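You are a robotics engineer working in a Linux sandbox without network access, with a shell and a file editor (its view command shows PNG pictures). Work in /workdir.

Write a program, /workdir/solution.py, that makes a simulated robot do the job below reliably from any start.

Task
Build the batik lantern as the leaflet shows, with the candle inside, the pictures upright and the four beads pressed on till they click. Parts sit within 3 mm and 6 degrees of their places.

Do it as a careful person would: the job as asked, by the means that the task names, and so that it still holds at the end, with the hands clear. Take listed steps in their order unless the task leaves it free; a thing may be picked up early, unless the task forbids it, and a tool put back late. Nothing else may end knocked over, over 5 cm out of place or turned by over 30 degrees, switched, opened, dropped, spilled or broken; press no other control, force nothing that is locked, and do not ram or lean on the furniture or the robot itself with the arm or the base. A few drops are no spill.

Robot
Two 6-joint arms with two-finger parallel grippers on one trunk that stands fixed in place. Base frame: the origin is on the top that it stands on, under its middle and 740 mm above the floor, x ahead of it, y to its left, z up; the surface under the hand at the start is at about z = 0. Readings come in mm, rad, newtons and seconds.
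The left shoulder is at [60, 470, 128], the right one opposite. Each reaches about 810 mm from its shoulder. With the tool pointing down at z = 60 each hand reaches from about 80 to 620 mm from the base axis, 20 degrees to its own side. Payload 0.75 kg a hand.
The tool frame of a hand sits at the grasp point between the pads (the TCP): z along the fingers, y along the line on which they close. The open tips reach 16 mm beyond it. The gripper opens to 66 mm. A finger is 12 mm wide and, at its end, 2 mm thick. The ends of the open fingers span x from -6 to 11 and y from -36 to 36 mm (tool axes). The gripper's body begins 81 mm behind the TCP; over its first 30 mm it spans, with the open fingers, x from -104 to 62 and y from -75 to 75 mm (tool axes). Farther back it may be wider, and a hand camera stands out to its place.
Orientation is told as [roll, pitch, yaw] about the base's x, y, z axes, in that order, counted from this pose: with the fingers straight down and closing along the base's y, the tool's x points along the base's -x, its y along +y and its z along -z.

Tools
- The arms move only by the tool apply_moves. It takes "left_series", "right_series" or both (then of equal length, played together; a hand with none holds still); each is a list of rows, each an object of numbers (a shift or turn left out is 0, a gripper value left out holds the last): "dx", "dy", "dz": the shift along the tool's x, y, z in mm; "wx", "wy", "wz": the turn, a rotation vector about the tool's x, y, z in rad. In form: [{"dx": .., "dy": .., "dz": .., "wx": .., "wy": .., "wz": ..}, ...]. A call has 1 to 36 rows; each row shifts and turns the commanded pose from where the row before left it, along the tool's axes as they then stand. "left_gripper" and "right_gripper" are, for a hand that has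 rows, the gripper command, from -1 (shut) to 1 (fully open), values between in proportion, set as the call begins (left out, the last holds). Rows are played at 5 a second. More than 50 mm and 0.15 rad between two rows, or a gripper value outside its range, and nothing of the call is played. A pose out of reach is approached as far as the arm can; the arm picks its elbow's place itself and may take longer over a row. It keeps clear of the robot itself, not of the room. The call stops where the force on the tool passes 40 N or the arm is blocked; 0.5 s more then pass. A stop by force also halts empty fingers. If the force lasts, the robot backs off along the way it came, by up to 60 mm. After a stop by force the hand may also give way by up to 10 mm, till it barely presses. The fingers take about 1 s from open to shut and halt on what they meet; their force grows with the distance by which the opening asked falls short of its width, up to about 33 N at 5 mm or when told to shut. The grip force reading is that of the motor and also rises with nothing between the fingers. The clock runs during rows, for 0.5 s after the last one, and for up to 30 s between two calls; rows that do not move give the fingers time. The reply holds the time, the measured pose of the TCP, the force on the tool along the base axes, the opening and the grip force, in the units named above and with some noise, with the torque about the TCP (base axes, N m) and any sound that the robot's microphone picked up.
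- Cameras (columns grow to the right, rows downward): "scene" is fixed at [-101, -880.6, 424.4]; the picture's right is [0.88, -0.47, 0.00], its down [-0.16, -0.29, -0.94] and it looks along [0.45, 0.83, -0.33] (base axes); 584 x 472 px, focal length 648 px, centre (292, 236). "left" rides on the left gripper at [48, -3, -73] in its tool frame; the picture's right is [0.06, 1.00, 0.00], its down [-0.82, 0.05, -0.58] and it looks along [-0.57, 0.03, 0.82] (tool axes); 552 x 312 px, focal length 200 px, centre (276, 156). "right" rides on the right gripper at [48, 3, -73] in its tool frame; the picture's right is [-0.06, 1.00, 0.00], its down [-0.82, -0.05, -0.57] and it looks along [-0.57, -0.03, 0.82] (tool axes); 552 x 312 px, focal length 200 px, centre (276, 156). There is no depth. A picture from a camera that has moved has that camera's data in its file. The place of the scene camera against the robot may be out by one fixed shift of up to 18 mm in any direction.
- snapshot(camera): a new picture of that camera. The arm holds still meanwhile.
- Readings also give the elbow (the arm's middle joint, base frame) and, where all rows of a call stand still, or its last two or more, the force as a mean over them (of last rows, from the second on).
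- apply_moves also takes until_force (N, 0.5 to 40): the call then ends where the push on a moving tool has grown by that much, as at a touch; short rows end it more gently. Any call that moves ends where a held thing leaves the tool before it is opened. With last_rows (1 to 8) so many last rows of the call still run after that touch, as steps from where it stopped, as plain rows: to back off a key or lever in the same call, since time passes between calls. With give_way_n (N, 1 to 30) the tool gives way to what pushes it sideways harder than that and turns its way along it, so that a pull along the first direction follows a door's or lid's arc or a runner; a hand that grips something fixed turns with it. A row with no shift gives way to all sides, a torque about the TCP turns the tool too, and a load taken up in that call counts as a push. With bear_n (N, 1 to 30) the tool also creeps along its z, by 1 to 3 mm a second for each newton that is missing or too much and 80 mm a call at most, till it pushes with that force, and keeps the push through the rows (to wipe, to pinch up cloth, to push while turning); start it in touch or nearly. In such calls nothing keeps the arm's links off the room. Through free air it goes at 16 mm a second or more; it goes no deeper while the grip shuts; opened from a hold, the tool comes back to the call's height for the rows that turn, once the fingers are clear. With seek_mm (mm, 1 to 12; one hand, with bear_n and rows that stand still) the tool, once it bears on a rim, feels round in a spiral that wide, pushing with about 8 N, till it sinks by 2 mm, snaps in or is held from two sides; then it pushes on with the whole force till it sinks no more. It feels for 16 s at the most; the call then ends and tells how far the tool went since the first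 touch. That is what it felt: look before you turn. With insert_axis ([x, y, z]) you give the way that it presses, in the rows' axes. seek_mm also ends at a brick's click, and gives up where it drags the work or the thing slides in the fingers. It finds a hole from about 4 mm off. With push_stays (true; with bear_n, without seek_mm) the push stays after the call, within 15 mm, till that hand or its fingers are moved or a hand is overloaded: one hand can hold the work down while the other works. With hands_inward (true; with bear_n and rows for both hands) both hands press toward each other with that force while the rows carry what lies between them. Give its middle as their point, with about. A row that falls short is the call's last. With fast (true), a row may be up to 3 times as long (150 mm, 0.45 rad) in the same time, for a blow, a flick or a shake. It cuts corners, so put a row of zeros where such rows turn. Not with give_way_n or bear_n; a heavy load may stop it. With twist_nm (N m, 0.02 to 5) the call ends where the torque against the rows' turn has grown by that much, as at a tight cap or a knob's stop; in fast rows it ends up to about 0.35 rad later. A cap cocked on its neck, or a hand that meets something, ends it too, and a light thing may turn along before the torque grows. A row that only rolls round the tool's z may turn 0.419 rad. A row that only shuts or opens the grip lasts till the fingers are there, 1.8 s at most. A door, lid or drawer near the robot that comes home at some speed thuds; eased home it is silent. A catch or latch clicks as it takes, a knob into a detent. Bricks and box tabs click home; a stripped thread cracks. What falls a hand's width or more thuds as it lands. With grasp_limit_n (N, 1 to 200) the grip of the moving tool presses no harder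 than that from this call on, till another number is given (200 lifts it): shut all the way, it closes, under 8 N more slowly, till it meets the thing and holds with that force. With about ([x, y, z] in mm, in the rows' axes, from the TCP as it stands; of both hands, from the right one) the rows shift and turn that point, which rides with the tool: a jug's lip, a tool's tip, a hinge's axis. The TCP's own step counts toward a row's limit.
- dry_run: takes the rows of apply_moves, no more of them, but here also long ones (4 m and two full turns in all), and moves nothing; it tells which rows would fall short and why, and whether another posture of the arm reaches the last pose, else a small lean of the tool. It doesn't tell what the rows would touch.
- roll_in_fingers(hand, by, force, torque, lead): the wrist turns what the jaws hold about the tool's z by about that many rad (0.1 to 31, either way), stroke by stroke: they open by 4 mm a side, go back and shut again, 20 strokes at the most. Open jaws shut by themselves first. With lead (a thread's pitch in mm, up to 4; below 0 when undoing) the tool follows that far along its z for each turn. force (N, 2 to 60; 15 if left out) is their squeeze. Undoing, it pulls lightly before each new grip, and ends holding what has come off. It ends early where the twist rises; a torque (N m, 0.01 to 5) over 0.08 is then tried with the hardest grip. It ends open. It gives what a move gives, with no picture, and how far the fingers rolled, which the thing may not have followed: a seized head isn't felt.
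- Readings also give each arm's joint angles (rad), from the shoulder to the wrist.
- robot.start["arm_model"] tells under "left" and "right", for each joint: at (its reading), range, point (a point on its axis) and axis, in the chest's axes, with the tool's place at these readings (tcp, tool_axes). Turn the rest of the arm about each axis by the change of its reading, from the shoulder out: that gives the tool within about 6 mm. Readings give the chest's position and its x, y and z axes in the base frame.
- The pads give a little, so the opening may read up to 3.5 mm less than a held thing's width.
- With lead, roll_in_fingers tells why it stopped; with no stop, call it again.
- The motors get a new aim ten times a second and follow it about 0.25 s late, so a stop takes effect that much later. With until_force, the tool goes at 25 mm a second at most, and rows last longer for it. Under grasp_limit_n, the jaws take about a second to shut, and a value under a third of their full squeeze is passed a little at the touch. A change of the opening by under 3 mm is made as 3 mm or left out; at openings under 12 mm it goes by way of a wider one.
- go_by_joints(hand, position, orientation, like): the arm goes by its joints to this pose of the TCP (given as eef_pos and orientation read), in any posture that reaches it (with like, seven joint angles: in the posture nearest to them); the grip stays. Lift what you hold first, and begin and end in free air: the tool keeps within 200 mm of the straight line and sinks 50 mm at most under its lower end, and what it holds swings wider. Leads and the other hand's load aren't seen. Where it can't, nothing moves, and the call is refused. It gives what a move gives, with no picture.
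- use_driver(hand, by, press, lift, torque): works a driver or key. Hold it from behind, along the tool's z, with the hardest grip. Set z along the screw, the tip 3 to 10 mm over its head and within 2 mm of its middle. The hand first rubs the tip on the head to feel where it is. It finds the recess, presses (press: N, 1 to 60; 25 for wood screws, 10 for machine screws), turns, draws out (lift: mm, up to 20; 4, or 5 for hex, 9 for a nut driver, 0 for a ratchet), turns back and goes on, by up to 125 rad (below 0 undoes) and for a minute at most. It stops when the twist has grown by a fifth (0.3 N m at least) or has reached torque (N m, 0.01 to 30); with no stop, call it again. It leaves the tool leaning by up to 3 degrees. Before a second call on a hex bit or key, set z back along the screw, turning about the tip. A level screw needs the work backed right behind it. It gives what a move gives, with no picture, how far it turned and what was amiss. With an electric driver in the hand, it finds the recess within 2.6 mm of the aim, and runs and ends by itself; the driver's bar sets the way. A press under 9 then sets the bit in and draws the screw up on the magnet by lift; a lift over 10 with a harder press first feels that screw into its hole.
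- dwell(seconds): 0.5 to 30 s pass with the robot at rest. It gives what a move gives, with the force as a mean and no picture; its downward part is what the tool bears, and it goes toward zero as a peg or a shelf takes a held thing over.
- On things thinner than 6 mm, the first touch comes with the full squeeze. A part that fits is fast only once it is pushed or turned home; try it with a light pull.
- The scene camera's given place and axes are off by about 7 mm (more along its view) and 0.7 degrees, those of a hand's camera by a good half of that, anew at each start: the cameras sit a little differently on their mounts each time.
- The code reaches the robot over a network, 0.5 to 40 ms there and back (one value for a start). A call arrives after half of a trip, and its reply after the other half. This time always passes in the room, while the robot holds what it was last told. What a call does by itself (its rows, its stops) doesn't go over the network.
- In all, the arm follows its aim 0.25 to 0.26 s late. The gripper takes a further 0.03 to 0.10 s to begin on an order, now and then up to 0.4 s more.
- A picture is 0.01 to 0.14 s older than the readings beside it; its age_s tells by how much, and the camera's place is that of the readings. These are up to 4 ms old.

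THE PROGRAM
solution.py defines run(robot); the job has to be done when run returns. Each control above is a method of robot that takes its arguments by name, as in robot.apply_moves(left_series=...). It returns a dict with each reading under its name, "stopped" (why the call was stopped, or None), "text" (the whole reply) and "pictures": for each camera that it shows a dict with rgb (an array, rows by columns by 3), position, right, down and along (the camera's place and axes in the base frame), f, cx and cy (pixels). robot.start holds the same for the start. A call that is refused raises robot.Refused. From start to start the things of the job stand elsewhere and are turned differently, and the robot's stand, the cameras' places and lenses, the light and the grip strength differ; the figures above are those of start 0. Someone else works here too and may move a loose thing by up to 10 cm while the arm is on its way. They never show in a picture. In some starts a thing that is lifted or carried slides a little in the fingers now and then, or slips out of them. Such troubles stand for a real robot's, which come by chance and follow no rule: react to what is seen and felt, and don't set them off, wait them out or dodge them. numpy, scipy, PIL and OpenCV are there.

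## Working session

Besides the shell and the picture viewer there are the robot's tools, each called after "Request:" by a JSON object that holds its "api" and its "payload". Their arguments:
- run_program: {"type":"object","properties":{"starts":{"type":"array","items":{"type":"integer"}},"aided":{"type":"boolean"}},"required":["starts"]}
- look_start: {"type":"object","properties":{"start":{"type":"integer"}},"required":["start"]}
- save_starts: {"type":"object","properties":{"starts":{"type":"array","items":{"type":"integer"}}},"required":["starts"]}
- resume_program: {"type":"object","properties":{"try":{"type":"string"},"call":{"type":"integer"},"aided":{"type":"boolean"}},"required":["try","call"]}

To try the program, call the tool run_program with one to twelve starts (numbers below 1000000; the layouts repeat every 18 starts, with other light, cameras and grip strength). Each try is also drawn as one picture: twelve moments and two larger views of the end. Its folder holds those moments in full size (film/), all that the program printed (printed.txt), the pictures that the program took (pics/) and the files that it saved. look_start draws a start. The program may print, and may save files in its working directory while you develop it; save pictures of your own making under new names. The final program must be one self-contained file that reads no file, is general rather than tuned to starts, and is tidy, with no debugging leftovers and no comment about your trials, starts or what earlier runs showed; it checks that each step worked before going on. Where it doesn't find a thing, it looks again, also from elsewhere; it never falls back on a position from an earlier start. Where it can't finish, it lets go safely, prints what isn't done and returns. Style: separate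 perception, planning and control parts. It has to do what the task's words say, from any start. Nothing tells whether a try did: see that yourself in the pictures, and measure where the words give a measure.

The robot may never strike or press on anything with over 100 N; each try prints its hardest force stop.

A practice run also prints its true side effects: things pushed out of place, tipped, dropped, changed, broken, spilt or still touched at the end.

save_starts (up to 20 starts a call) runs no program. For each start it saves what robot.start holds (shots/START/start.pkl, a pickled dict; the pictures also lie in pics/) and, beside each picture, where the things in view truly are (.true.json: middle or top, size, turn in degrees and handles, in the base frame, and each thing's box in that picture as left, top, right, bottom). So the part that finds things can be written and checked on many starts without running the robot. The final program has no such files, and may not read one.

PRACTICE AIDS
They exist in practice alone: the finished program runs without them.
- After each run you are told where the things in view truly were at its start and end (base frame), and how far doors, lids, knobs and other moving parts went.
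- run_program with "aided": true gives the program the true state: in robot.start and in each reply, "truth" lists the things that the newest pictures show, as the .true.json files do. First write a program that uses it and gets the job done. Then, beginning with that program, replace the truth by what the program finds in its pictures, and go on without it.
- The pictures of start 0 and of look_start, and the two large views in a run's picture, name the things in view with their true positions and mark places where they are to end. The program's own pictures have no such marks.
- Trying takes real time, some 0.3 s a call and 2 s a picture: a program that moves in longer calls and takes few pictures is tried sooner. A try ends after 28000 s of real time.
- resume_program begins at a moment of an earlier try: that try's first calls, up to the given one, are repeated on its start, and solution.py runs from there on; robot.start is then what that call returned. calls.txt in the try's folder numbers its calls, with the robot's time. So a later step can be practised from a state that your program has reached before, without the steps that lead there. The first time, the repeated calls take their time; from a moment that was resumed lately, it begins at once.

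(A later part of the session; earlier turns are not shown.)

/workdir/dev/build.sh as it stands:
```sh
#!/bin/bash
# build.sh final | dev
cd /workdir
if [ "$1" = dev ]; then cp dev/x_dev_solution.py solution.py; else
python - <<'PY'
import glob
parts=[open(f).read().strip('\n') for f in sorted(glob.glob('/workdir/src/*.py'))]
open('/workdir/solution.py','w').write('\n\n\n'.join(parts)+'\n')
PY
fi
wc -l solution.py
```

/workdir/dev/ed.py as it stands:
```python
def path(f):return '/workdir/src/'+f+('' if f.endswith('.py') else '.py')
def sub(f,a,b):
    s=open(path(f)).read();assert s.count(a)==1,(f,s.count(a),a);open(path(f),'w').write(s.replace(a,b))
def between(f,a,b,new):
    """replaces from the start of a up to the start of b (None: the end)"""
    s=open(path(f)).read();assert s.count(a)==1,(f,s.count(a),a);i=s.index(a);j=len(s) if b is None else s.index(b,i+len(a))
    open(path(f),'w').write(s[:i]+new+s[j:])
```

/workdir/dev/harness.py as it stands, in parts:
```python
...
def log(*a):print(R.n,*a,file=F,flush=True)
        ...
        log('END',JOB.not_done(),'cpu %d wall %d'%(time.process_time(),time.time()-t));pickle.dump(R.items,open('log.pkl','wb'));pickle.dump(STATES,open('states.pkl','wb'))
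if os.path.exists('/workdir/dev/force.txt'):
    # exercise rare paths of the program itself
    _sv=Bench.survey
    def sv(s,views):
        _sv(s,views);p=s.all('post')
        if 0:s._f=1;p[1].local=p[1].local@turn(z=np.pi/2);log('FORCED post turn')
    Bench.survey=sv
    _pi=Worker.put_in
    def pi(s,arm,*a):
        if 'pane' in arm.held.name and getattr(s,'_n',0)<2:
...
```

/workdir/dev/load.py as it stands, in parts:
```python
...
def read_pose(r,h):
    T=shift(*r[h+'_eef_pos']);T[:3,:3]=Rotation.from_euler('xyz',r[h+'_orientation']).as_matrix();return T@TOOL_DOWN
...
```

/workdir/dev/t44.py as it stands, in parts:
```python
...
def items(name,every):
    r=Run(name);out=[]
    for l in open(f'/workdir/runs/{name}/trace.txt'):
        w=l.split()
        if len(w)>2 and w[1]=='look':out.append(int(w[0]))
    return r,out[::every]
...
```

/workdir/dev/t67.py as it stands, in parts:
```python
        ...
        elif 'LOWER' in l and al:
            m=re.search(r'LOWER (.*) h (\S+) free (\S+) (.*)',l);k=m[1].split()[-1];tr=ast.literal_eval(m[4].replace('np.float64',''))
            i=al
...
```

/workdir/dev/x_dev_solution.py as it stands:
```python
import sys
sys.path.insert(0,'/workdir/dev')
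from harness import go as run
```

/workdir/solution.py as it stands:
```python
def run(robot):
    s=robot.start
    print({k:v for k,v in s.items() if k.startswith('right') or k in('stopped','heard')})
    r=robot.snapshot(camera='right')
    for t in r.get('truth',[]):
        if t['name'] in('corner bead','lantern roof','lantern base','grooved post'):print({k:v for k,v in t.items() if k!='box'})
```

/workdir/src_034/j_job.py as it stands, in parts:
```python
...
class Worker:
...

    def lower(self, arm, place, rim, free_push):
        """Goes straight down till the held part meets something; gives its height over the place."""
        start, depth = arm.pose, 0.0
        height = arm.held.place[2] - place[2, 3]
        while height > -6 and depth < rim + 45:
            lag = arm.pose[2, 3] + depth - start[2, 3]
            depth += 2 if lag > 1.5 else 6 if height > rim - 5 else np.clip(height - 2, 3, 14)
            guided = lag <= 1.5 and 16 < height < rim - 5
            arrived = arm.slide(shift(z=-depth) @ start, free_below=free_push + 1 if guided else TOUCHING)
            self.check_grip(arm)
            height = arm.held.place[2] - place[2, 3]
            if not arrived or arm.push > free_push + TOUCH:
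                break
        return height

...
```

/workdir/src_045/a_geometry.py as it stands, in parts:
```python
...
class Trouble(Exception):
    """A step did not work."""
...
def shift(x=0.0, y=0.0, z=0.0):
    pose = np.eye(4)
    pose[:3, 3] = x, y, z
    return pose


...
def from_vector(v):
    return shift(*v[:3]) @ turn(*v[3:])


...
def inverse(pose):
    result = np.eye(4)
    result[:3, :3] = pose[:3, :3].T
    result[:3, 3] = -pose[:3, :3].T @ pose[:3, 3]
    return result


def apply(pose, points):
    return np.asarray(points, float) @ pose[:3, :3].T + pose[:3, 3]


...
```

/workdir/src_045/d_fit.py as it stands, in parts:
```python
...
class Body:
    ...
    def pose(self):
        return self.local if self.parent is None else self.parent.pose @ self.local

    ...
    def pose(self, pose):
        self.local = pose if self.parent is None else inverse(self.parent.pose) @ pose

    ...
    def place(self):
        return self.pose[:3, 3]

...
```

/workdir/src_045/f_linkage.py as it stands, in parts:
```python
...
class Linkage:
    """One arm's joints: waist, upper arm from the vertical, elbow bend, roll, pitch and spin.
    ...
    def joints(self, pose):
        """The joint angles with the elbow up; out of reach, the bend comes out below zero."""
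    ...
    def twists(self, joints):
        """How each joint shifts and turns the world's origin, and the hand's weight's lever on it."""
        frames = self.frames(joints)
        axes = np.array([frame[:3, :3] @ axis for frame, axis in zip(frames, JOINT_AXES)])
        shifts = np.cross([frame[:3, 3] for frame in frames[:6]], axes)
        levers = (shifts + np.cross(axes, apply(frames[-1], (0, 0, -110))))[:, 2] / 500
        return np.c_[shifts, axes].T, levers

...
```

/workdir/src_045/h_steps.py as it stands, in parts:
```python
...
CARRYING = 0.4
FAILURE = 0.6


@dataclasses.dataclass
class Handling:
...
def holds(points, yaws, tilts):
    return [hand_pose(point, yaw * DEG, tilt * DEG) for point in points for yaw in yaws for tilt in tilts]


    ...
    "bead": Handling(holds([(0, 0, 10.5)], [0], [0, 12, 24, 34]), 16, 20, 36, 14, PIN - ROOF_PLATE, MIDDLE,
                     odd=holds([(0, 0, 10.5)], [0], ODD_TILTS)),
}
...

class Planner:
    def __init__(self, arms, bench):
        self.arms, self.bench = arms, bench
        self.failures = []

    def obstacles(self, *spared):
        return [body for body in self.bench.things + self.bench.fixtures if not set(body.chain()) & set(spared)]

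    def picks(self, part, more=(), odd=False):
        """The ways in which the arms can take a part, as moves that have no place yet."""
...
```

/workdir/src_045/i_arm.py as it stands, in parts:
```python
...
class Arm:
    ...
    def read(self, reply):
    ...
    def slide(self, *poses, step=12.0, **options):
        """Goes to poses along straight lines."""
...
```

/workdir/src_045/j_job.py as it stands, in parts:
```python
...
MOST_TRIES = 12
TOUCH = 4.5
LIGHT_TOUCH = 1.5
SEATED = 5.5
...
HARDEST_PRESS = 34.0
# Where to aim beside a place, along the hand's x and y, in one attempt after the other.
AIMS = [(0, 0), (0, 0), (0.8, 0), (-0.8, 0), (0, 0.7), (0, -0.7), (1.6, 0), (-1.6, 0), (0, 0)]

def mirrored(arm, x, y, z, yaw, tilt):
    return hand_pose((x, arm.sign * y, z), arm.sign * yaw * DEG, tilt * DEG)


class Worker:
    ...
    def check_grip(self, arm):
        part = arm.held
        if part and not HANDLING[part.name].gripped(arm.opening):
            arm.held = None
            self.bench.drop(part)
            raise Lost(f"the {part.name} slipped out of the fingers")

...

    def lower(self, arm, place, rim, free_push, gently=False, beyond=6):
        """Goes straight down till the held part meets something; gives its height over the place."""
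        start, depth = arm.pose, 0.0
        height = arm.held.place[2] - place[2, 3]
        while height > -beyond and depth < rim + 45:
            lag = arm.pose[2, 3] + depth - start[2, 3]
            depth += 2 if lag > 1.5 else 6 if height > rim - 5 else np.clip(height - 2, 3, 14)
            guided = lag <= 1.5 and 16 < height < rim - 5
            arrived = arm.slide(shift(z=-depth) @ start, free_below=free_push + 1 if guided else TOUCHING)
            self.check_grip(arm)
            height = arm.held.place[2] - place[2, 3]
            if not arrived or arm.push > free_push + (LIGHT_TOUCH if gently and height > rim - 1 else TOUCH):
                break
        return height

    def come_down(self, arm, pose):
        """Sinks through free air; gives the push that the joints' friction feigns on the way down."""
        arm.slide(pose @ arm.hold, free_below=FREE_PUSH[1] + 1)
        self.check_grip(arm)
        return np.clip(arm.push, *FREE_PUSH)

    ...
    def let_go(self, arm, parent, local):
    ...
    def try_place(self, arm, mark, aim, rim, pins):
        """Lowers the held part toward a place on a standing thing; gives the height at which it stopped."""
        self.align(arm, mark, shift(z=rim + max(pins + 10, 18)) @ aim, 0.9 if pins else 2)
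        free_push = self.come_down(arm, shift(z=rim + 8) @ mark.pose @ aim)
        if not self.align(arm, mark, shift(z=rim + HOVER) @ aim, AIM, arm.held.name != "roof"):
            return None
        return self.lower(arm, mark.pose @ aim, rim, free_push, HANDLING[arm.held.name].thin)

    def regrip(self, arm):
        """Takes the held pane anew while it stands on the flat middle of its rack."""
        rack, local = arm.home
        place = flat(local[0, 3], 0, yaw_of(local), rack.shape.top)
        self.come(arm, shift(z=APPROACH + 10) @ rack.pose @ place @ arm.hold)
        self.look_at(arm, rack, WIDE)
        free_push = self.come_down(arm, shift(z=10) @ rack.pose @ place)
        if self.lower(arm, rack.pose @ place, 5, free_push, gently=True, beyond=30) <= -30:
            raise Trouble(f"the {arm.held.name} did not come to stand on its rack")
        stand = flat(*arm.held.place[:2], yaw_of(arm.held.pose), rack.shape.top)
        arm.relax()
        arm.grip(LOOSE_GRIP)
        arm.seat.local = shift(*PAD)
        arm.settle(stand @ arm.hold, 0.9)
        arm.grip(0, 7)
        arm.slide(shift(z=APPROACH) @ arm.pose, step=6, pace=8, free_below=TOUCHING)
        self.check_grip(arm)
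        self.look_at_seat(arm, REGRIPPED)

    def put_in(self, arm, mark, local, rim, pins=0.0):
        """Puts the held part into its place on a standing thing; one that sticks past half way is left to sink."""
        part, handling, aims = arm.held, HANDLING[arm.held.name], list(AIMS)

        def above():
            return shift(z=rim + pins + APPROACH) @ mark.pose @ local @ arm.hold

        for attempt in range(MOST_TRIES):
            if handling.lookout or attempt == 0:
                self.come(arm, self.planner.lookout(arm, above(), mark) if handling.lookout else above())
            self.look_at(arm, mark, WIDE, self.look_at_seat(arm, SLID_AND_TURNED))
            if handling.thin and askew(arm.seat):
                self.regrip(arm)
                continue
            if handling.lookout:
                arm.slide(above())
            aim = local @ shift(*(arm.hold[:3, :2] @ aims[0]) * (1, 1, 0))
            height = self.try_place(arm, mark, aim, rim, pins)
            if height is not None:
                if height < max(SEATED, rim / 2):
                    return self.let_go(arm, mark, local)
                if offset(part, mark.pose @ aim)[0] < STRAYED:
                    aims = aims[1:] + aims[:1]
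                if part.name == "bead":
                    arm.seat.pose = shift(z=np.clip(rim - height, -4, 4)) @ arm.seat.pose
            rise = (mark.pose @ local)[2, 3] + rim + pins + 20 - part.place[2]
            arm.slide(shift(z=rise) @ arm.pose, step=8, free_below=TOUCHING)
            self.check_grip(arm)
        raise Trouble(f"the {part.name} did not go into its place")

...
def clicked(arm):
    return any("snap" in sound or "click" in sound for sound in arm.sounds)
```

```bash
cd /workdir && cat > dev/t68.py <<'E'
import numpy as np
rng=np.random.default_rng(0)
AIMS=[(0,0),(0,0),(.8,0),(-.8,0),(0,.7),(0,-.7),(1.6,0),(-1.6,0),(0,0)]
grid=np.mgrid[-2.5:2.6:0.25,-2.5:2.6:0.25].reshape(2,-1).T
def new(misses,S,K):
    c=np.exp(-.5*(grid**2).sum(1)/S**2)
    for m in misses:c=c*(1-0.9*np.exp(-.5*((grid-m)**2).sum(1)/K**2))
    return grid[c.argmax()]
def trial(b,S,K,cap):
    aims=list(AIMS);misses=[]
    for n in range(1,13):
        a=np.array(aims[0]) if S is None else new(misses,S,K)
        p=a+rng.normal(0,.65,2)
        if np.all(np.abs(p-b)<cap):return n
        seen=p+rng.normal(0,.9,2)
        if np.abs(seen-a).max()<1.3:aims=aims[1:]+aims[:1]
        misses.append((a+seen)/2)
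    return 20
for S,K in((None,0),(.7,1.2),(1,1.2),(1,1.5),(1.3,1.2),(1.0,0.9)):
    print(S,K,[(np.mean(t:=[trial(np.array(b),S,K,(1.6,1.3)) for _ in range(500)]).round(2),np.mean(np.array(t)>12).round(3)) for b in((0,0),(0.7,0.7),(0,1.5),(0,2.2),(2.2,0),(2,2))])
E
python dev/t68.py | sed 's/np.float64//g'; grep -n "thin\|AIMS\|STRAYED\|MOST_TRIES" src/*.py | grep -v "thing\|nothing\|within"
```

```text
None 0 [((1.06), (0.0)), ((1.35), (0.0)), ((2.52), (0.004)), ((9.02), (0.246)), ((4.18), (0.02)), ((13.1), (0.502))]
0.7 1.2 [((1.07), (0.0)), ((1.31), (0.0)), ((2.43), (0.0)), ((5.66), (0.032)), ((3.97), (0.004)), ((9.3), (0.2))]
1 1.2 [((1.09), (0.0)), ((1.32), (0.0)), ((2.28), (0.0)), ((4.48), (0.004)), ((4.02), (0.02)), ((7.85), (0.122))]
1 1.5 [((1.08), (0.0)), ((1.46), (0.0)), ((2.31), (0.002)), ((4.57), (0.008)), ((3.42), (0.002)), ((6.96), (0.068))]
1.3 1.2 [((1.1), (0.0)), ((1.36), (0.0)), ((2.3), (0.0)), ((4.19), (0.004)), ((3.64), (0.012)), ((6.69), (0.076))]
1.0 0.9 [((1.05), (0.0)), ((1.34), (0.0)), ((2.29), (0.0)), ((4.92), (0.016)), ((4.13), (0.014)), ((8.36), (0.156))]
src/h_steps.py:36:    thin: bool = False      # it turns in the fingers when a corner of it is pushed
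src/h_steps.py:51:                         lookout=22, spare=holds([(0, 0, PANE_HEIGHT - 17)], [0], [0, 10, 15]), thin=True)
src/j_job.py:22:STRAYED = 1.3
src/j_job.py:23:MOST_TRIES = 12
src/j_job.py:33:AIMS = [(0, 0), (0, 0), (0.8, 0), (-0.8, 0), (0, 0.7), (0, -0.7), (1.6, 0), (-1.6, 0), (0, 0)]
src/j_job.py:239:        return self.lower(arm, mark.pose @ aim, rim, free_push, HANDLING[arm.held.name].thin)
src/j_job.py:262:        part, handling, aims = arm.held, HANDLING[arm.held.name], list(AIMS)
src/j_job.py:267:        for attempt in range(MOST_TRIES):
src/j_job.py:271:            if handling.thin and askew(arm.seat):
src/j_job.py:281:                if offset(part, mark.pose @ aim)[0] < STRAYED:
```

```bash
cd /workdir/dev && python - <<'E'
from ed import *
sub('h_steps',"""    thin: bool = False      # it turns in the fingers when a corner of it is pushed
""","""    tender: bool = False    # it turns in the fingers when it is pushed off its middle
    step: float = 6.0       # by how much it is lowered at a time, round the rim
    tries: int = 12         # how often it may miss its place before it is taken anew
""")
sub('h_steps',"[0], [0, 10, 15]), thin=True)","[0], [0, 10, 15]), tender=True)")
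sub('h_steps',"odd=holds([(0, 0, 10.5)], [0], ODD_TILTS)),","odd=holds([(0, 0, 10.5)], [0], ODD_TILTS), tender=True, step=2, tries=4),")
sub('h_steps',"""FAILURE = 0.6
""","""FAILURE = 0.6
DOUBT = 1.1     # how far a place may be from where it seems
CATCH = 1.4     # from how far beside it a part still finds in
""")
sub('h_steps',"""class Planner:
""",'''def next_aim(misses):
    """The likeliest offset of a place, given the offsets at which a part did not go in."""
    offsets = np.mgrid[-10:11, -10:11].reshape(2, -1).T / 4
    chance = np.exp(-0.5 * (offsets ** 2).sum(1) / DOUBT ** 2)
    for miss in misses:
        chance *= 1 - 0.9 * np.exp(-0.5 * ((offsets - miss) ** 2).sum(1) / CATCH ** 2)
    return offsets[chance.argmax()]


class Planner:
''')
sub('j_job',"STRAYED = 1.3\nMOST_TRIES = 12\n","")
between('j_job',"# Where to aim beside a place","\n\ndef mirrored","")
between('j_job',"    def lower(","    def come_down(",'''    def lower(self, arm, place, rim, free_push, beyond=6):
        """Goes straight down till the held part meets something; gives its height over the place."""
        handling, start, depth = HANDLING[arm.held.name], arm.pose, 0.0
        height = arm.held.place[2] - place[2, 3]
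        while height > -beyond and depth < rim + 45:
            if arm.push > free_push + (LIGHT_TOUCH if handling.tender and height > rim - 3 else TOUCH):
                break
            lag = arm.pose[2, 3] + depth - start[2, 3]
            depth += 2 if lag > 1.5 else handling.step if height > rim - 5 else np.clip(height - 2, 3, 14)
            guided = lag <= 1.5 and 16 < height < rim - 5
            arrived = arm.slide(shift(z=-depth) @ start, free_below=free_push + 1 if guided else TOUCHING)
            self.check_grip(arm)
            height = arm.held.place[2] - place[2, 3]
            if not arrived:
                break
        return height

''')
sub('j_job',"rim, free_push, HANDLING[arm.held.name].thin)","rim, free_push)")
sub('j_job',"free_push, gently=True, beyond=30)","free_push, beyond=30)")
sub('j_job',"part, handling, aims = arm.held, HANDLING[arm.held.name], list(AIMS)","part, handling, misses = arm.held, HANDLING[arm.held.name], []")
sub('j_job',"range(MOST_TRIES)","range(handling.tries)")
sub('j_job',"if handling.thin and askew","if part.name in PANES and askew")
between('j_job',"            aim = local @ shift(*(arm.hold","            rise = (mark.pose",'''            aim = next_aim(misses)
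            height = self.try_place(arm, mark, local @ shift(*aim), rim, pins)
            if height is not None:
                if height < max(SEATED, rim / 2) or clicked(arm):
                    return self.let_go(arm, mark, local)
                if part.name == "bead" and abs(rim - height) > 1:
                    arm.seat.pose = shift(z=np.clip(rim - height, -4, 4)) @ arm.seat.pose
                else:
                    misses.append((aim + apply(inverse(mark.pose @ local), part.place)[:2]) / 2)
''')
E
sed -n 8,36p ../src/j_job.py; cat > t69.py <<'E'
"""replays the offsets between command and reading, to compare ways of predicting them"""
from load import *
import glob
out=[]
for f in sorted(glob.glob('/workdir/runs/04[0146]_*/log.pkl')):
    L=pickle.load(open(f,'rb'))
    for side in('left','right'):
        K=Linkage(L[0][2],side);cmd=read_pose(L[0][2],side);q=K.joints(cmd);seq=[]
        for i,(n,k,r) in enumerate(L):
            if n!='apply_moves' or side+'_series' not in k:continue
            cs=[K.joints(cmd)]
            for row in k[side+'_series']:
                if row:cmd=cmd@from_vector([row[x] for x in ROW_KEYS]);cs.append(K.joints(cmd))
            now=read_pose(r,side);bad=bool(r['stopped'] or 'out of reach' in r['text'])
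            if bad:cmd=now
            q2=K.joints(now);tw,lev=K.twists(q2);J=tw[:3]+np.cross(tw[3:].T,now[:3,3]).T
            d=np.diff(np.array(cs),axis=0);s=np.zeros(6)
            for x in d:s=np.where(np.abs(x)>4e-4,np.sign(x),s)
            seq.append(dict(i=i,bad=bad,dq=q2-q,s=s,o=K.joints(cmd)-q2,lev=lev,J=J,F=np.array(r.get(side+'_mean force',r[side+'_contact_force'])),mean=side+'_mean force' in r,grip=side+'_gripper' in k));q=q2
        out.append((f.split('/')[-2],side,seq))
pickle.dump(out,open('fric.pkl','wb'))
E
OMP_NUM_THREADS=1 python t69.py; ls -la fric.pkl
```

```text
SURVEY = [REST, (270, 300, 280, -90, 3), (250, 190, 260, -90, 12), (240, 150, 240, -80, 26), (170, 210, 280, 0, -14),
          (210, 210, 290, 0, -3), (290, 200, 290, 0, 2), (330, 190, 280, 0, 12), (310, 300, 260, 40, 10)]
SECOND_SURVEY = [(400, 420, 230, -40, 10), (400, 280, 230, -70, 14), (330, 130, 230, -60, 22), (260, 150, 230, -130, 8),
                 (190, 250, 230, -150, 0), (240, 320, 230, 70, -8)]
HAND_LEEWAY = spread(1.5, 1.5, 0.4, 0.4)
PANE_PLAY = np.array([0.4, 0.4, 0.2, 0.5 * DEG, 0.2 * DEG, 0.4 * DEG])
LOOSE = {"post": spread(0.3, 0.2, 0.5, 0.7), "flower pane": PANE_PLAY, "fish pane": PANE_PLAY,
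         "candle": spread(0.3, 0.1), "roof": spread(0.8, 0.2, 0.2, 0.6), "bead": spread(0.3, 0.5, 0.3)}
SEEN = 0.42
GONE = 0.25
HOVER = 3.5
AIM = 0.6
SHIFTED = 3.0
FREE_PUSH = (2.5, 5.0)
TOUCH = 4.5
LIGHT_TOUCH = 1.5
SEATED = 5.5
OFF_CENTRE = 9.0
SLID_FAR = 11.0
ASKEW = 4 * DEG
LOOSE_GRIP = 12.0
HARDEST_PRESS = 34.0


def mirrored(arm, x, y, z, yaw, tilt):
    return hand_pose((x, arm.sign * y, z), arm.sign * yaw * DEG, tilt * DEG)


class Worker:
-rw-r--r-- 1 agent agent 8174542 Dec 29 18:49 fric.pkl
```

```bash
cd /workdir/dev && cat > t70.py <<'E'
from load import *
D=pickle.load(open('fric.pkl','rb'))
def run(gb,gh,decay=1.0,show=False,cap=0.5):
    E=[];rev=[];per={}
    for name,side,seq in D:
        bias=np.zeros(6);dh=np.zeros(6);last=np.zeros(6);e_run=[]
        for c in seq:
            if c['bad']:bias[:]=0;continue
            s=c['s'];moved=s!=0
            if not moved.any() or c['grip'] or c['F'][2]>5.5:last=np.where(moved,s,last);continue
            half=(FRICTION_BAND+FRICTION_BY_LOAD*np.abs(c['lev']))/2
            e=np.clip(c['o']-(bias+s*(half+dh)),-.03,.03)*moved
            big=np.abs(c['dq']).max()>0.1
            if big:bias+=e;dh*=decay
            else:
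                m=np.linalg.norm(c['J']@e);E.append(m);e_run.append(m);rev.append((s*last<0).any())
                r=(s*last<0)
                bias+=np.where(r,gb,0.7)*e;dh=np.clip(dh+gh*r*s*e,-cap*half,cap*half)
            last=np.where(moved,s,last)
        per[name,side]=(np.mean(np.array(e_run)>2),dh/half)
    E=np.array(E);rev=np.array(rev)
    print(gb,gh,decay,cap,'n',len(E),'median %.2f mean %.2f  >2: %.3f >3: %.3f | rev: median %.2f >2: %.3f'%(np.median(E),E.mean(),(E>2).mean(),(E>3).mean(),np.median(E[rev]),(E[rev]>2).mean()))
    if show:
        print(np.mean([v[1] for v in per.values()],0),np.std([v[1] for v in per.values()],0))
        for k,v in sorted(per.items(),key=lambda x:-x[1][0])[:6]:print('   ',k,round(v[0],2),v[1])
run(.7,0,show=True);run(.5,0);run(.3,0);run(.5,.1);run(.5,.2,show=True);run(.4,.3);run(.5,.3);run(.4,.3,.5);run(.3,.15);run(.4,.2,1,cap=.9)
E
OMP_NUM_THREADS=1 python t70.py
```

```text
0.7 0 1.0 0.5 n 8525 median 1.24 mean 2.18  >2: 0.256 >3: 0.144 | rev: median 1.32 >2: 0.280
[0. 0. 0. 0. 0. 0.] [0. 0. 0. 0. 0. 0.]
    ('044_start113', 'left') 0.4 [0. 0. 0. 0. 0. 0.]
    ('044_start102', 'left') 0.39 [0. 0. 0. 0. 0. 0.]
    ('044_start115', 'left') 0.38 [0. 0. 0. 0. 0. 0.]
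    ('041_start11', 'left') 0.37 [0. 0. 0. 0. 0. 0.]
    ('040_start11', 'left') 0.36 [0. 0. 0. 0. 0. 0.]
    ('041_start27', 'left') 0.35 [0. 0. 0. 0. 0. 0.]
0.5 0 1.0 0.5 n 8525 median 1.25 mean 2.14  >2: 0.254 >3: 0.141 | rev: median 1.31 >2: 0.278
0.3 0 1.0 0.5 n 8525 median 1.28 mean 2.14  >2: 0.265 >3: 0.137 | rev: median 1.35 >2: 0.288
0.5 0.1 1.0 0.5 n 8525 median 1.38 mean 2.23  >2: 0.307 >3: 0.174 | rev: median 1.48 >2: 0.341
0.5 0.2 1.0 0.5 n 8525 median 1.40 mean 2.34  >2: 0.329 >3: 0.191 | rev: median 1.53 >2: 0.368
[-0.2  -0.49 -0.27 -0.24 -0.15 -0.12] [0.2  0.16 0.19 0.22 0.33 0.28]
    ('041_start11', 'left') 0.46 [-0.06 -0.26  0.05 -0.34  0.11  0.31]
    ('040_start26', 'left') 0.46 [-0.5  -0.65  0.09 -0.11  0.5  -0.5 ]
    ('041_start26', 'left') 0.46 [-0.17 -0.42 -0.36 -0.24 -0.36 -0.3 ]
    ('044_start115', 'left') 0.46 [-0.36 -0.58 -0.31 -0.   -0.5   0.12]
    ('044_start102', 'left') 0.45 [-0.25 -0.33 -0.5  -0.47 -0.5  -0.05]
    ('044_start113', 'left') 0.44 [-0.45 -0.37 -0.04 -0.33  0.5  -0.28]
0.4 0.3 1.0 0.5 n 8525 median 1.44 mean 2.45  >2: 0.343 >3: 0.211 | rev: median 1.58 >2: 0.384
0.5 0.3 1.0 0.5 n 8525 median 1.42 mean 2.45  >2: 0.340 >3: 0.211 | rev: median 1.56 >2: 0.381
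0.4 0.3 0.5 0.5 n 8525 median 1.31 mean 2.25  >2: 0.289 >3: 0.160 | rev: median 1.41 >2: 0.319
0.3 0.15 1.0 0.5 n 8525 median 1.42 mean 2.30  >2: 0.336 >3: 0.189 | rev: median 1.54 >2: 0.374
0.4 0.2 1 0.9 n 8525 median 1.42 mean 2.35  >2: 0.337 >3: 0.194 | rev: median 1.55 >2: 0.377
```

```bash
cd /workdir && python - <<'E'
s=open('dev/harness.py').read();i=s.index("if os.path.exists('/workdir/dev/force.txt')")
s=s[:i]+'''if os.path.exists('/workdir/dev/force.txt'):
    # exercise rare paths of the program itself
    _pi=Worker.put_in
    def pi(s,arm,*a):
        if arm.held.name=='bead' and getattr(s,'_n',0)<4:
            s._n=getattr(s,'_n',0)+1;d=(-3,3,-4,4)[s._n-1];arm.seat.local=shift(z=d)@arm.seat.local;log('FORCED',d)
        return _pi(s,arm,*a)
    Worker.put_in=pi
'''
open('dev/harness.py','w').write(s)
E
touch dev/force.txt; dev/build.sh dev
```

```text
3 solution.py
```

Request:
{"api": "run_program", "payload": {"starts": [128,130,123,125], "aided": true}}

```text
start 128: the program ran to its end; ended at 1613 s after 1056 calls; force stops 0; side effects: none; picture: runs/050_start128/film.png
truly, at the start (base frame, mm): lantern base middle [137.0, -17.0, 9.0], turned -5.0 degrees; battery candle middle [62.0, 114.0, 25.0], turned 145.0 degrees; grooved post middle [293.0, 454.0, 72.0], turned -78.0 degrees; grooved post middle [304.0, 400.0, 72.0], turned 12.0 degrees; grooved post middle [316.0, 346.0, 72.0], turned -78.0 degrees; grooved post middle [327.0, 293.0, 72.0], turned -168.0 degrees; flower pane middle [331.0, -247.0, 58.0], turned -93.0 degrees; flower pane middle [380.0, -350.0, 58.0], turned -93.0 degrees; fish pane middle [326.0, -347.0, 58.0], turned -93.0 degrees; fish pane middle [385.0, -250.0, 58.0], turned -93.0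 degrees; lantern roof middle [340.0, -42.0, 22.0], turned -106.0 degrees; corner bead middle [271.0, 150.0, 9.0], turned 67.0 degrees; corner bead middle [343.0, 119.0, 9.0], turned -51.0 degrees; corner bead middle [138.0, 169.0, 9.0], turned -148.0 degrees; corner bead middle [234.0, 108.0, 9.0], turned -35.0 degrees; leaflet middle [566.0, 13.0, 133.0], turned -96.0 degrees
truly, at the end (base frame, mm): lantern base middle [178.0, -45.0, 9.0], turned -45.0 degrees; grooved post middle [178.0, 14.0, 72.0], turned -135.0 degrees; grooved post middle [238.0, -45.0, 72.0], turned 135.0 degrees; grooved post middle [119.0, -45.0, 72.0], turned -45.0 degrees; grooved post middle [178.0, -104.0, 72.0], turned 45.0 degrees; flower pane middle [149.0, -75.0, 70.0], turned -45.0 degrees; flower pane middle [208.0, -16.0, 70.0], turned -45.0 degrees; fish pane middle [148.0, -16.0, 70.0], turned -136.0 degrees; fish pane middle [208.0, -75.0, 70.0], turned -136.0 degrees; lantern roof middle [178.0, -45.0, 145.0], turned -135.0 degrees; corner bead middle [305.0, 98.0, 10.0], turned 125.0 degrees; corner bead middle [237.0, -45.0, 138.0], turned -31.0 degrees; corner bead middle [119.0, -45.0, 138.0], turned -95.0 degrees; corner bead middle [178.0, -104.0, 138.0], turned 38.0 degrees; post rack middle [308.0, 375.0, 8.0], turned -78.0 degrees; pane rack middle [355.0, -299.0, 12.0], turned -93.0 degrees
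Trouble: the candle is not where it was.
Trouble: the bead did not stay where it was put.
Trouble: the bead did not go into its place.
Trouble: the bead did not go into its place.
Trouble: the bead did not go into its place.
Trouble: the bead did not go into its place.
Trouble: the bead did not go into its place.
Stopped: the bead did not go into its place.
Not done: 1 x bead not in place

start 130: the program ran to its end; ended at 885 s after 528 calls; force stops 0; side effects: none; picture: runs/050_start130/film.png
truly, at the start (base frame, mm): lantern base middle [63.0, 141.0, 9.0], turned 72.0 degrees; battery candle middle [439.0, -34.0, 25.0], turned 31.0 degrees; grooved post middle [302.0, 185.0, 72.0], turned -75.0 degrees; grooved post middle [317.0, 132.0, 72.0], turned 15.0 degrees; grooved post middle [332.0, 79.0, 72.0], turned -75.0 degrees; grooved post middle [346.0, 26.0, 72.0], turned -165.0 degrees; flower pane middle [314.0, -345.0, 58.0], turned -88.0 degrees; flower pane middle [371.0, -444.0, 58.0], turned -88.0 degrees; fish pane middle [317.0, -445.0, 58.0], turned -88.0 degrees; fish pane middle [368.0, -344.0, 58.0], turned -88.0 degrees; lantern roof middle [310.0, -150.0, 22.0], turned -141.0 degrees; corner bead middle [446.0, 288.0, 9.0], turned 47.0 degrees; corner bead middle [321.0, 397.0, 9.0], turned -121.0 degrees; corner bead middle [454.0, 152.0, 9.0], turned 68.0 degrees; corner bead middle [377.0, -37.0, 9.0], turned 39.0 degrees; post rack middle [324.0, 105.0, 8.0], turned -75.0 degrees
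truly, at the end (base frame, mm): lantern base middle [178.0, -36.0, 9.0], turned 29.0 degrees; grooved post middle [120.0, -19.0, 72.0], turned -61.0 degrees; grooved post middle [194.0, 21.0, 72.0], turned -151.0 degrees; grooved post middle [235.0, -52.0, 72.0], turned 119.0 degrees; fish pane middle [157.0, 1.0, 70.0], turned -152.0 degrees; lantern roof middle [177.0, -36.0, 145.0], turned -61.0 degrees; corner bead middle [235.0, -52.0, 138.0], turned 34.0 degrees; corner bead middle [120.0, -19.0, 138.0], turned -144.0 degrees; corner bead middle [194.0, 21.0, 138.0], turned 163.0 degrees; corner bead middle [161.0, -93.0, 138.0], turned 27.0 degrees; pane rack middle [342.0, -394.0, 12.0], turned -88.0 degrees; post rack middle [324.0, 105.0, 8.0], turned -75.0 degrees
The lantern is built.

start 123: the program ran to its end; ended at 1059 s after 676 calls; force stops 0; side effects: none; picture: runs/050_start123/film.png
truly, at the start (base frame, mm): lantern base middle [303.0, 29.0, 9.0], turned -122.0 degrees; battery candle middle [452.0, 382.0, 25.0], turned 18.0 degrees; grooved post middle [322.0, 340.0, 72.0], turned -89.0 degrees; grooved post middle [323.0, 285.0, 72.0], turned 1.0 degrees; grooved post middle [324.0, 230.0, 72.0], turned -89.0 degrees; grooved post middle [326.0, 175.0, 72.0], turned -179.0 degrees; flower pane middle [354.0, -288.0, 58.0], turned -64.0 degrees; flower pane middle [446.0, -355.0, 58.0], turned -64.0 degrees; fish pane middle [397.0, -379.0, 58.0], turned -64.0 degrees; fish pane middle [402.0, -265.0, 58.0], turned -64.0 degrees; lantern roof middle [103.0, -127.0, 22.0], turned 174.0 degrees; corner bead middle [73.0, 13.0, 9.0], turned 21.0 degrees; corner bead middle [389.0, 332.0, 9.0], turned 124.0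 degrees; corner bead middle [493.0, 164.0, 9.0], turned -43.0 degrees; corner bead middle [149.0, 286.0, 9.0], turned 141.0 degrees; post rack middle [324.0, 257.0, 8.0], turned -89.0 degrees
truly, at the end (base frame, mm): lantern base middle [219.0, -45.0, 9.0], turned -150.0 degrees; grooved post middle [234.0, 12.0, 72.0], turned -150.0 degrees; grooved post middle [203.0, -103.0, 72.0], turned 30.0 degrees; grooved post middle [161.0, -30.0, 72.0], turned -60.0 degrees; grooved post middle [276.0, -61.0, 72.0], turned 120.0 degrees; flower pane middle [183.0, -67.0, 70.0], turned 120.0 degrees; fish pane middle [240.0, -82.0, 70.0], turned -150.0 degrees; lantern roof middle [219.0, -46.0, 145.0], turned -150.0 degrees; corner bead middle [203.0, -103.0, 138.0], turned 126.0 degrees; corner bead middle [234.0, 12.0, 138.0], turned 43.0 degrees; corner bead middle [276.0, -61.0, 138.0], turned -68.0 degrees; corner bead middle [161.0, -30.0, 138.0], turned 170.0 degrees; pane rack middle [399.0, -323.0, 12.0], turned -65.0 degrees; post rack middle [324.0, 257.0, 8.0], turned -89.0 degrees
The lantern is built.

start 125: the program ran to its end; ended at 929 s after 583 calls; force stops 0; side effects: none; picture: runs/050_start125/film.png
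truly, at the start (base frame, mm): lantern base middle [140.0, 95.0, 9.0], turned -81.0 degrees; battery candle middle [218.0, 426.0, 25.0], turned -149.0 degrees; grooved post middle [342.0, 475.0, 72.0], turned -78.0 degrees; grooved post middle [354.0, 421.0, 72.0], turned 12.0 degrees; grooved post middle [366.0, 368.0, 72.0], turned -78.0 degrees; grooved post middle [378.0, 314.0, 72.0], turned -168.0 degrees; flower pane middle [344.0, -121.0, 58.0], turned -87.0 degrees; flower pane middle [402.0, -218.0, 58.0], turned -87.0 degrees; fish pane middle [348.0, -221.0, 58.0], turned -87.0 degrees; fish pane middle [398.0, -119.0, 58.0], turned -87.0 degrees; lantern roof middle [210.0, -104.0, 22.0], turned 155.0 degrees; corner bead middle [196.0, 307.0, 9.0], turned -26.0 degrees; corner bead middle [353.0, 41.0, 9.0], turned -154.0 degrees; corner bead middle [304.0, 158.0, 9.0], turned -132.0 degrees; corner bead middle [303.0, 5.0, 9.0], turned -160.0 degrees; pane rack middle [373.0, -170.0, 12.0], turned -87.0 degrees
truly, at the end (base frame, mm): lantern base middle [176.0, -45.0, 9.0], turned -76.0 degrees; grooved post middle [125.0, -15.0, 72.0], turned -75.0 degrees; grooved post middle [206.0, 6.0, 72.0], turned -166.0 degrees; grooved post middle [227.0, -76.0, 72.0], turned 104.0 degrees; flower pane middle [165.0, -5.0, 70.0], turned -166.0 degrees; lantern roof middle [176.0, -46.0, 145.0], turned 104.0 degrees; corner bead middle [125.0, -15.0, 138.0], turned -26.0 degrees; corner bead middle [227.0, -76.0, 138.0], turned -131.0 degrees; corner bead middle [206.0, 6.0, 138.0], turned -176.0 degrees; corner bead middle [146.0, -97.0, 138.0], turned -95.0 degrees; post rack middle [360.0, 395.0, 8.0], turned -78.0 degrees; pane rack middle [372.0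, -170.0, 12.0], turned -88.0 degrees
The lantern is built.
```

```bash
cd /workdir && for s in 128 130 123 125; do echo "== $s"; awk '/FORCED/{n++} n>0 && /FORCED|LOWER bead|seat|TROUBLE|aligned False|HEARD|look bead/' runs/050_start$s/trace.txt | grep -v "look bead q 0.[6-9]" | sed 's/, -\?0\.[0-9], -\?0\.[0-9], -\?0\.[0-9]\] q/] q/' | cut -c1-230 | awk '/TROUBLE the bead did not stay/{print;exit}1'; done; grep -E "TAKE|LOWER" runs/050_start128/trace.txt | grep pane | cut -c1-110
```

```text
== 128
517 FORCED -3
519     seat [6.0, -0.1, 9.1] q 0.61 n 19 err[-4, 0, 4] tilt1
525    LOWER bead h 12.3 free 2.5 [(-0.0, 0.6, 12.3, 3.1), (0.1, 0.6, 12.3, 4.2)]
527     seat [4.5, -0.0, 11.3] q 0.62 n 19 err[-3, 0, -1] tilt0
537 HEARD snap
537    LOWER bead h 0.4 free 2.5 [(-0.2, -0.3, 9.4, 2.8), (-0.1, -0.3, 8.1, 2.6), (0.2, -1.0, 7.1, 2.6), (-0.1, -0.4, 3.3, 2.7), (-0.2, -0.2, 1.6, 3.5), (0.2, -1.2, 0.4, 13.0)]
556 FORCED 3
558     seat [0.8, -0.2, 14.6] q 0.68 n 15 err[-1, -5, -1] tilt1
571    LOWER bead h 7.4 free 2.5 [(0.8, 0.1, 13.3, 0.4), (0.4, -0.0, 10.1, 2.6), (0.5, -0.0, 8.6, 2.5), (1.8, -0.5, 7.4, 6.2)]
573     seat [2.1, 0.3, 12.3] q 0.65 n 15 err[-1, -2, -1] tilt1
585    LOWER bead h 8.9 free 2.5 [(-1.0, 1.4, 11.9, 0.7), (-0.3, 1.0, 10.8, 2.6), (-0.5, 1.1, 10.3, 2.2), (0.8, 0.8, 8.9, 8.3)]
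587     seat [2.9, 0.1, 11.3] q 0.63 n 16 err[-2, -1, 0] tilt1
602    LOWER bead h 0.5 free 2.9 [(0.6, 0.3, 12.3, 1.8), (0.6, 0.8, 11.3, 1.4), (0.5, 0.8, 8.3, 2.5), (0.2, 1.0, 5.8, 2.9), (0.7, 0.6, 5.2, 2.8), (0.1, 1.0, 2.3, 2.8), (0.9, 0.6, 0.8, 4.4), (2.5, -0.1, 0.5, 9.8)]
614 HEARD snap
626 FORCED -4
628     seat [5.1, 0.1, 7.9] q 0.60 n 21 err[-5, 0, 4] tilt1
634    LOWER bead h 11.9 free 2.6 [(0.7, -0.3, 12.1, 3.0), (1.3, -0.7, 11.9, 6.4)]
636     seat [3.9, 0.1, 9.8] q 0.68 n 21 err[-3, -1, 1] tilt1
645    LOWER bead h 1.3 free 3.0 [(-0.0, 0.1, 12.5, 2.9), (-0.2, 0.2, 10.1, 2.8), (-0.4, 0.3, 8.2, 2.3), (0.4, -0.4, 4.6, 2.6), (0.7, -0.7, 1.3, 7.8)]
663 HEARD snap
675 FORCED 4
677     seat [1.0, 0.1, 16.1] q 0.35 n 18 err[-1, -3, -4] tilt1
687    LOWER bead h 4.2 free 2.5 [(-0.3, -0.1, 11.1, 2.2), (-0.0, 1.1, 8.3, 2.7), (1.3, -0.3, 8.3, 0.2), (-0.1, -0.1, 5.6, 2.0), (0.4, -0.2, 4.6, 2.4), (1.9, -0.5, 4.2, 9.8)]
689 HEARD thud
691     look bead q 0.02 0.75 n 442 moved [0.2, -0.1, -0.2, -0.0, -0.1, -0.0] err[57, 58, 0] tilt0
693     look bead q 0.01 0.69 n 428 moved [-0.4, 0.1, 0.7, -0.0, -0.0, -0.1] err[57, 58, 0] tilt0
695     look bead q 0.01 0.71 n 442 moved [0.1, -0.4, 0.9, 0.0, -0.0, 0.1] err[56, 58, 0] tilt0
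697     look bead q 0.02 0.73 n 450 moved [-0.2, 0.4, 0.8, -0.0, -0.1, -0.0] err[57, 59, -1] tilt0
697 TROUBLE the bead did not stay where it was put.
== 130
383 FORCED -3
385     seat [5.2, 0.0, 9.6] q 0.63 n 20 err[-3, 2, 3] tilt2
395    LOWER bead h 3.1 free 2.5 [(0.1, -0.7, 11.3, 1.9), (0.1, -0.7, 10.1, 2.1), (0.4, -0.7, 6.7, 2.4), (0.5, -0.4, 4.3, 2.8), (0.7, -0.4, 3.1, 7.0), (0.5, -1.7, 3.1, 10.8)]
409 HEARD snap
423 FORCED 3
425     seat [2.7, -0.1, 15.7] q 0.54 n 19 err[-2, 3, -4] tilt0
438    LOWER bead h 5.3 free 2.5 [(-1.1, 0.4, 12.1, 1.2), (-1.3, 0.5, 8.8, 2.5), (-0.2, 0.1, 6.8, 2.0), (0.4, 0.4, 6.1, 6.7), (-0.1, 0.3, 5.3, 7.4)]
452 HEARD snap
464 FORCED -4
466     seat [5.7, -0.1, 8.0] q 0.51 n 26 err[-3, 3, 4] tilt1
475 HEARD snap
475    LOWER bead h 1.9 free 2.5 [(-0.3, 0.1, 11.8, 2.5), (-0.6, 0.1, 9.1, 2.3), (-1.0, 0.6, 4.6, 2.4), (0.7, -0.6, 4.0, 1.5), (1.0, 0.0, 1.9, 11.6)]
494 FORCED 4
497     seat [1.8, 0.1, 17.3] q 0.50 n 19 err[-3, 0, -2] tilt0
509    LOWER bead h 3.4 free 2.5 [(-0.7, 0.0, 10.7, 2.8), (-0.6, -0.8, 9.0, 2.2), (-0.6, 0.4, 7.5, 1.0), (-1.0, 0.4, 6.5, 1.8), (-0.6, 0.5, 6.4, 3.9), (0.0, 0.7, 5.0, 6.8), (-0.5, 0.0, 3.4, 7.6)]
521 HEARD snap
== 123
495 FORCED -3
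497     seat [5.8, 0.2, 8.8] q 0.53 n 23 err[-4, 0, 3] tilt1
518 HEARD snap
518    LOWER bead h 1.4 free 2.5 [(0.5, -0.4, 10.2, 2.8), (0.3, -0.6, 9.3, 2.1), (0.1, -0.6, 7.6, 2.4), (0.3, -0.3, 7.7, 1.4), (1.0, -0.0, 2.8, 4.0), (0.9, -0.1, 2.9, 3.4), (0.7, -0.0, 2.8, 5.0), (0.7, -0.1, 2.8, 6.2), (0.5, -0.3,
537 FORCED 3
539     seat [2.1, -0.3, 15.1] q 0.54 n 21 err[-1, 1, -2] tilt1
551    LOWER bead h -1.4 free 2.5 [(0.5, 0.3, 10.8, 2.6), (0.3, 0.7, 9.3, 2.6), (0.1, -0.5, 7.1, 2.1), (-0.3, 0.3, 6.1, 1.3), (-0.1, 0.1, 3.6, 2.5), (-0.2, -0.4, 0.3, 1.5), (0.4, -0.2, -1.6, 4.4), (1.4, 0.6, -1.4, 8.9)]
566 HEARD snap
578 FORCED -4
580     seat [4.7, 0.0, 8.0] q 0.55 n 19 err[-3, 1, 2] tilt1
585    LOWER bead h 10.9 free 2.5 [(2.1, -0.6, 10.9, 10.2)]
587     seat [4.7, 0.0, 8.0] q 0.55 n 19 err[-4, 2, 2] tilt2
600    LOWER bead h 2.1 free 2.5 [(0.0, -0.6, 12.8, 2.2), (0.2, -1.0, 10.4, 2.2), (0.4, -1.3, 9.6, 2.6), (0.3, -1.4, 7.1, 2.7), (-0.0, -0.4, 4.0, 0.4), (0.2, -0.7, 4.3, 1.6), (0.1, -0.2, 3.1, 1.5), (2.2, -0.5, 2.1, 10.5)]
612 HEARD snap
628 FORCED 4
630     seat [1.7, 0.1, 15.7] q 0.30 n 18 err[-2, -2, -3] tilt2
651    LOWER bead h -3.1 free 2.5 [(0.3, -0.1, 12.7, 1.6), (0.1, 0.3, 11.3, 2.7), (0.1, 0.1, 8.8, 2.8), (0.5, -0.9, 6.2, 2.4), (0.2, 0.1, 3.1, 1.9), (0.2, 0.1, 1.4, 0.8), (0.4, 0.2, -0.1, 1.7), (-0.2, -0.1, -2.2, 1.8), (1.6, 0.2, 
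669 HEARD snap
== 125
413 FORCED -3
415     seat [6.1, 0.3, 8.8] q 0.54 n 22 err[-1, -3, 4] tilt0
420    LOWER bead h 12.5 free 2.8 [(1.3, -0.5, 12.5, 8.9)]
422     seat [4.5, 0.2, 11.3] q 0.55 n 18 err[-2, -2, 0] tilt1
434    LOWER bead h 1.4 free 2.5 [(-0.1, 0.4, 10.4, 2.5), (-0.7, 0.7, 6.4, 1.6), (-0.8, 0.1, 6.0, 1.1), (-0.3, 0.1, 5.0, 2.1), (-0.1, 0.2, 3.9, 2.7), (0.7, 0.2, 1.4, 8.2)]
451 HEARD snap
467 FORCED 3
469     seat [2.7, -0.2, 15.1] q 0.64 n 17 err[-1, 2, -3] tilt1
481 HEARD snap
481    LOWER bead h -2.8 free 2.5 [(1.0, -0.1, 10.5, 2.9), (0.4, 0.6, 8.2, 2.7), (0.8, 0.0, 7.8, 2.7), (0.9, 0.0, 6.2, 2.5), (-0.0, -0.6, 4.8, 2.9), (0.6, 0.3, 0.2, 2.6), (1.5, -0.8, -1.6, 5.7), (2.6, -1.2, -2.8, 9.8)]
496 FORCED -4
498     seat [3.9, 0.4, 8.6] q 0.17 n 25 err[-2, -2, 5] tilt0
508    LOWER bead h 5.0 free 2.5 [(0.2, 0.0, 14.1, 1.4), (0.0, 0.3, 10.5, 2.5), (-0.6, 0.0, 7.0, 2.1), (-0.2, -0.1, 6.0, 2.3), (0.3, 0.2, 5.1, 4.2), (0.8, 0.4, 5.0, 7.4)]
529 HEARD snap
542 FORCED 4
544     seat [2.2, 0.1, 15.9] q 0.38 n 18 err[0, -2, -3] tilt1
564    LOWER bead h -2.7 free 2.5 [(-0.1, 0.1, 12.3, 2.4), (0.3, -0.3, 10.1, 1.9), (0.7, -0.7, 9.2, 1.8), (-0.2, -0.1, 6.4, 1.2), (0.8, -0.3, 3.6, 2.1), (0.6, -0.6, 3.3, 1.2), (0.2, -0.3, 2.7, 1.8), (0.4, -0.3, -1.5, 1.6), (1.2, -
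578 HEARD snap
320 TAKE flower pane right cost 0.5 tilt 5 [330.0, -249.0] -> [145.0, -77.0]
355    LOWER flower pane h -0.1 free 2.7 [(0.7, 0.8, 103.6, 2.7), (0.7, 0.5, 98.9, 2.3), (0.2, 0.0, 87.7, 2.5)
359 TAKE flower pane right cost 0.5 tilt 5 [379.0, -351.0] -> [204.0, -16.0]
382    LOWER flower pane h 106.7 free 3.9 [(0.1, -1.2, 106.7, 6.4)]
404    LOWER flower pane h 2.1 free 3.9 [(-0.1, -0.4, 102.4, 3.4), (-0.3, 0.2, 96.7, 3.6), (-0.1, 0.7, 82.7, 2
408 TAKE fish pane right cost 0.5 tilt 5 [383.0, -252.0] -> [203.0, -77.0]
437    LOWER fish pane h 0.9 free 2.8 [(-0.6, 0.4, 100.5, 3.0), (-0.3, -0.6, 96.0, 2.1), (-1.0, -1.1, 84.0, 2.
441 TAKE fish pane right cost 0.5 tilt 5 [325.0, -349.0] -> [145.0, -16.0]
474    LOWER fish pane h 0.5 free 3.4 [(0.1, 0.2, 102.9, 3.1), (0.7, 0.4, 96.8, 3.0), (1.1, 0.3, 82.3, 2.6), (
```

```bash
cd /workdir/dev && python - <<'E'
from ed import *
between('j_job',"            aim = next_aim(misses)\n","        raise Trouble(f\"the {part.name} did not go into its place\")",'''            aim = next_aim(misses)
            height = self.try_place(arm, mark, local @ shift(*aim), rim, pins)
            if height is not None and (height < home or clicked(arm)):
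                return self.let_go(arm, mark, local)
            reached = apply(inverse(mark.pose @ local), part.place)
            arm.slide(shift(z=rim + pins + 20 - reached[2]) @ arm.pose, step=8, free_below=TOUCHING)
            self.check_grip(arm)
            if height is None:
                continue
            if part.name != "bead" or abs(rim - height) < 1:
                misses.append((aim + reached[:2]) / 2)
            elif abs(rim - height) < BEAD_SLID:
                arm.seat.pose = shift(z=rim - height) @ arm.seat.pose
            else:
                break
''')
sub('j_job','''        """Puts the held part into its place on a standing thing; one that sticks past half way is left to sink."""
        part, handling, misses = arm.held, HANDLING[arm.held.name], []
''','''        """Puts the held part into its place on a standing thing; one that sticks past half way is left to sink.

        A bead that meets its pin shows by that how deep it sits in the fingers, which the camera cannot tell.
        """
        part, handling, misses = arm.held, HANDLING[arm.held.name], []
        home = BEAD_SEATED if part.name == "bead" else max(SEATED, rim / 2)
''')
sub('j_job',"SEATED = 5.5\n","SEATED = 5.5\nBEAD_SEATED = 3.3\nBEAD_SLID = 4.0\n")
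E
sed -n '/def put_in/,/def put_back/p' ../src/j_job.py
```

```text
    def put_in(self, arm, mark, local, rim, pins=0.0):
        """Puts the held part into its place on a standing thing; one that sticks past half way is left to sink.

        A bead that meets its pin shows by that how deep it sits in the fingers, which the camera cannot tell.
        """
        part, handling, misses = arm.held, HANDLING[arm.held.name], []
        home = BEAD_SEATED if part.name == "bead" else max(SEATED, rim / 2)

        def above():
            return shift(z=rim + pins + APPROACH) @ mark.pose @ local @ arm.hold

        for attempt in range(handling.tries):
            if handling.lookout or attempt == 0:
                self.come(arm, self.planner.lookout(arm, above(), mark) if handling.lookout else above())
            self.look_at(arm, mark, WIDE, self.look_at_seat(arm, SLID_AND_TURNED))
            if part.name in PANES and askew(arm.seat):
                self.regrip(arm)
                continue
            if handling.lookout:
                arm.slide(above())
            aim = next_aim(misses)
            height = self.try_place(arm, mark, local @ shift(*aim), rim, pins)
            if height is not None and (height < home or clicked(arm)):
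                return self.let_go(arm, mark, local)
            reached = apply(inverse(mark.pose @ local), part.place)
            arm.slide(shift(z=rim + pins + 20 - reached[2]) @ arm.pose, step=8, free_below=TOUCHING)
            self.check_grip(arm)
            if height is None:
                continue
            if part.name != "bead" or abs(rim - height) < 1:
                misses.append((aim + reached[:2]) / 2)
            elif abs(rim - height) < BEAD_SLID:
                arm.seat.pose = shift(z=rim - height) @ arm.seat.pose
            else:
                break
        raise Trouble(f"the {part.name} did not go into its place")

    def put_back(self, arm):
```

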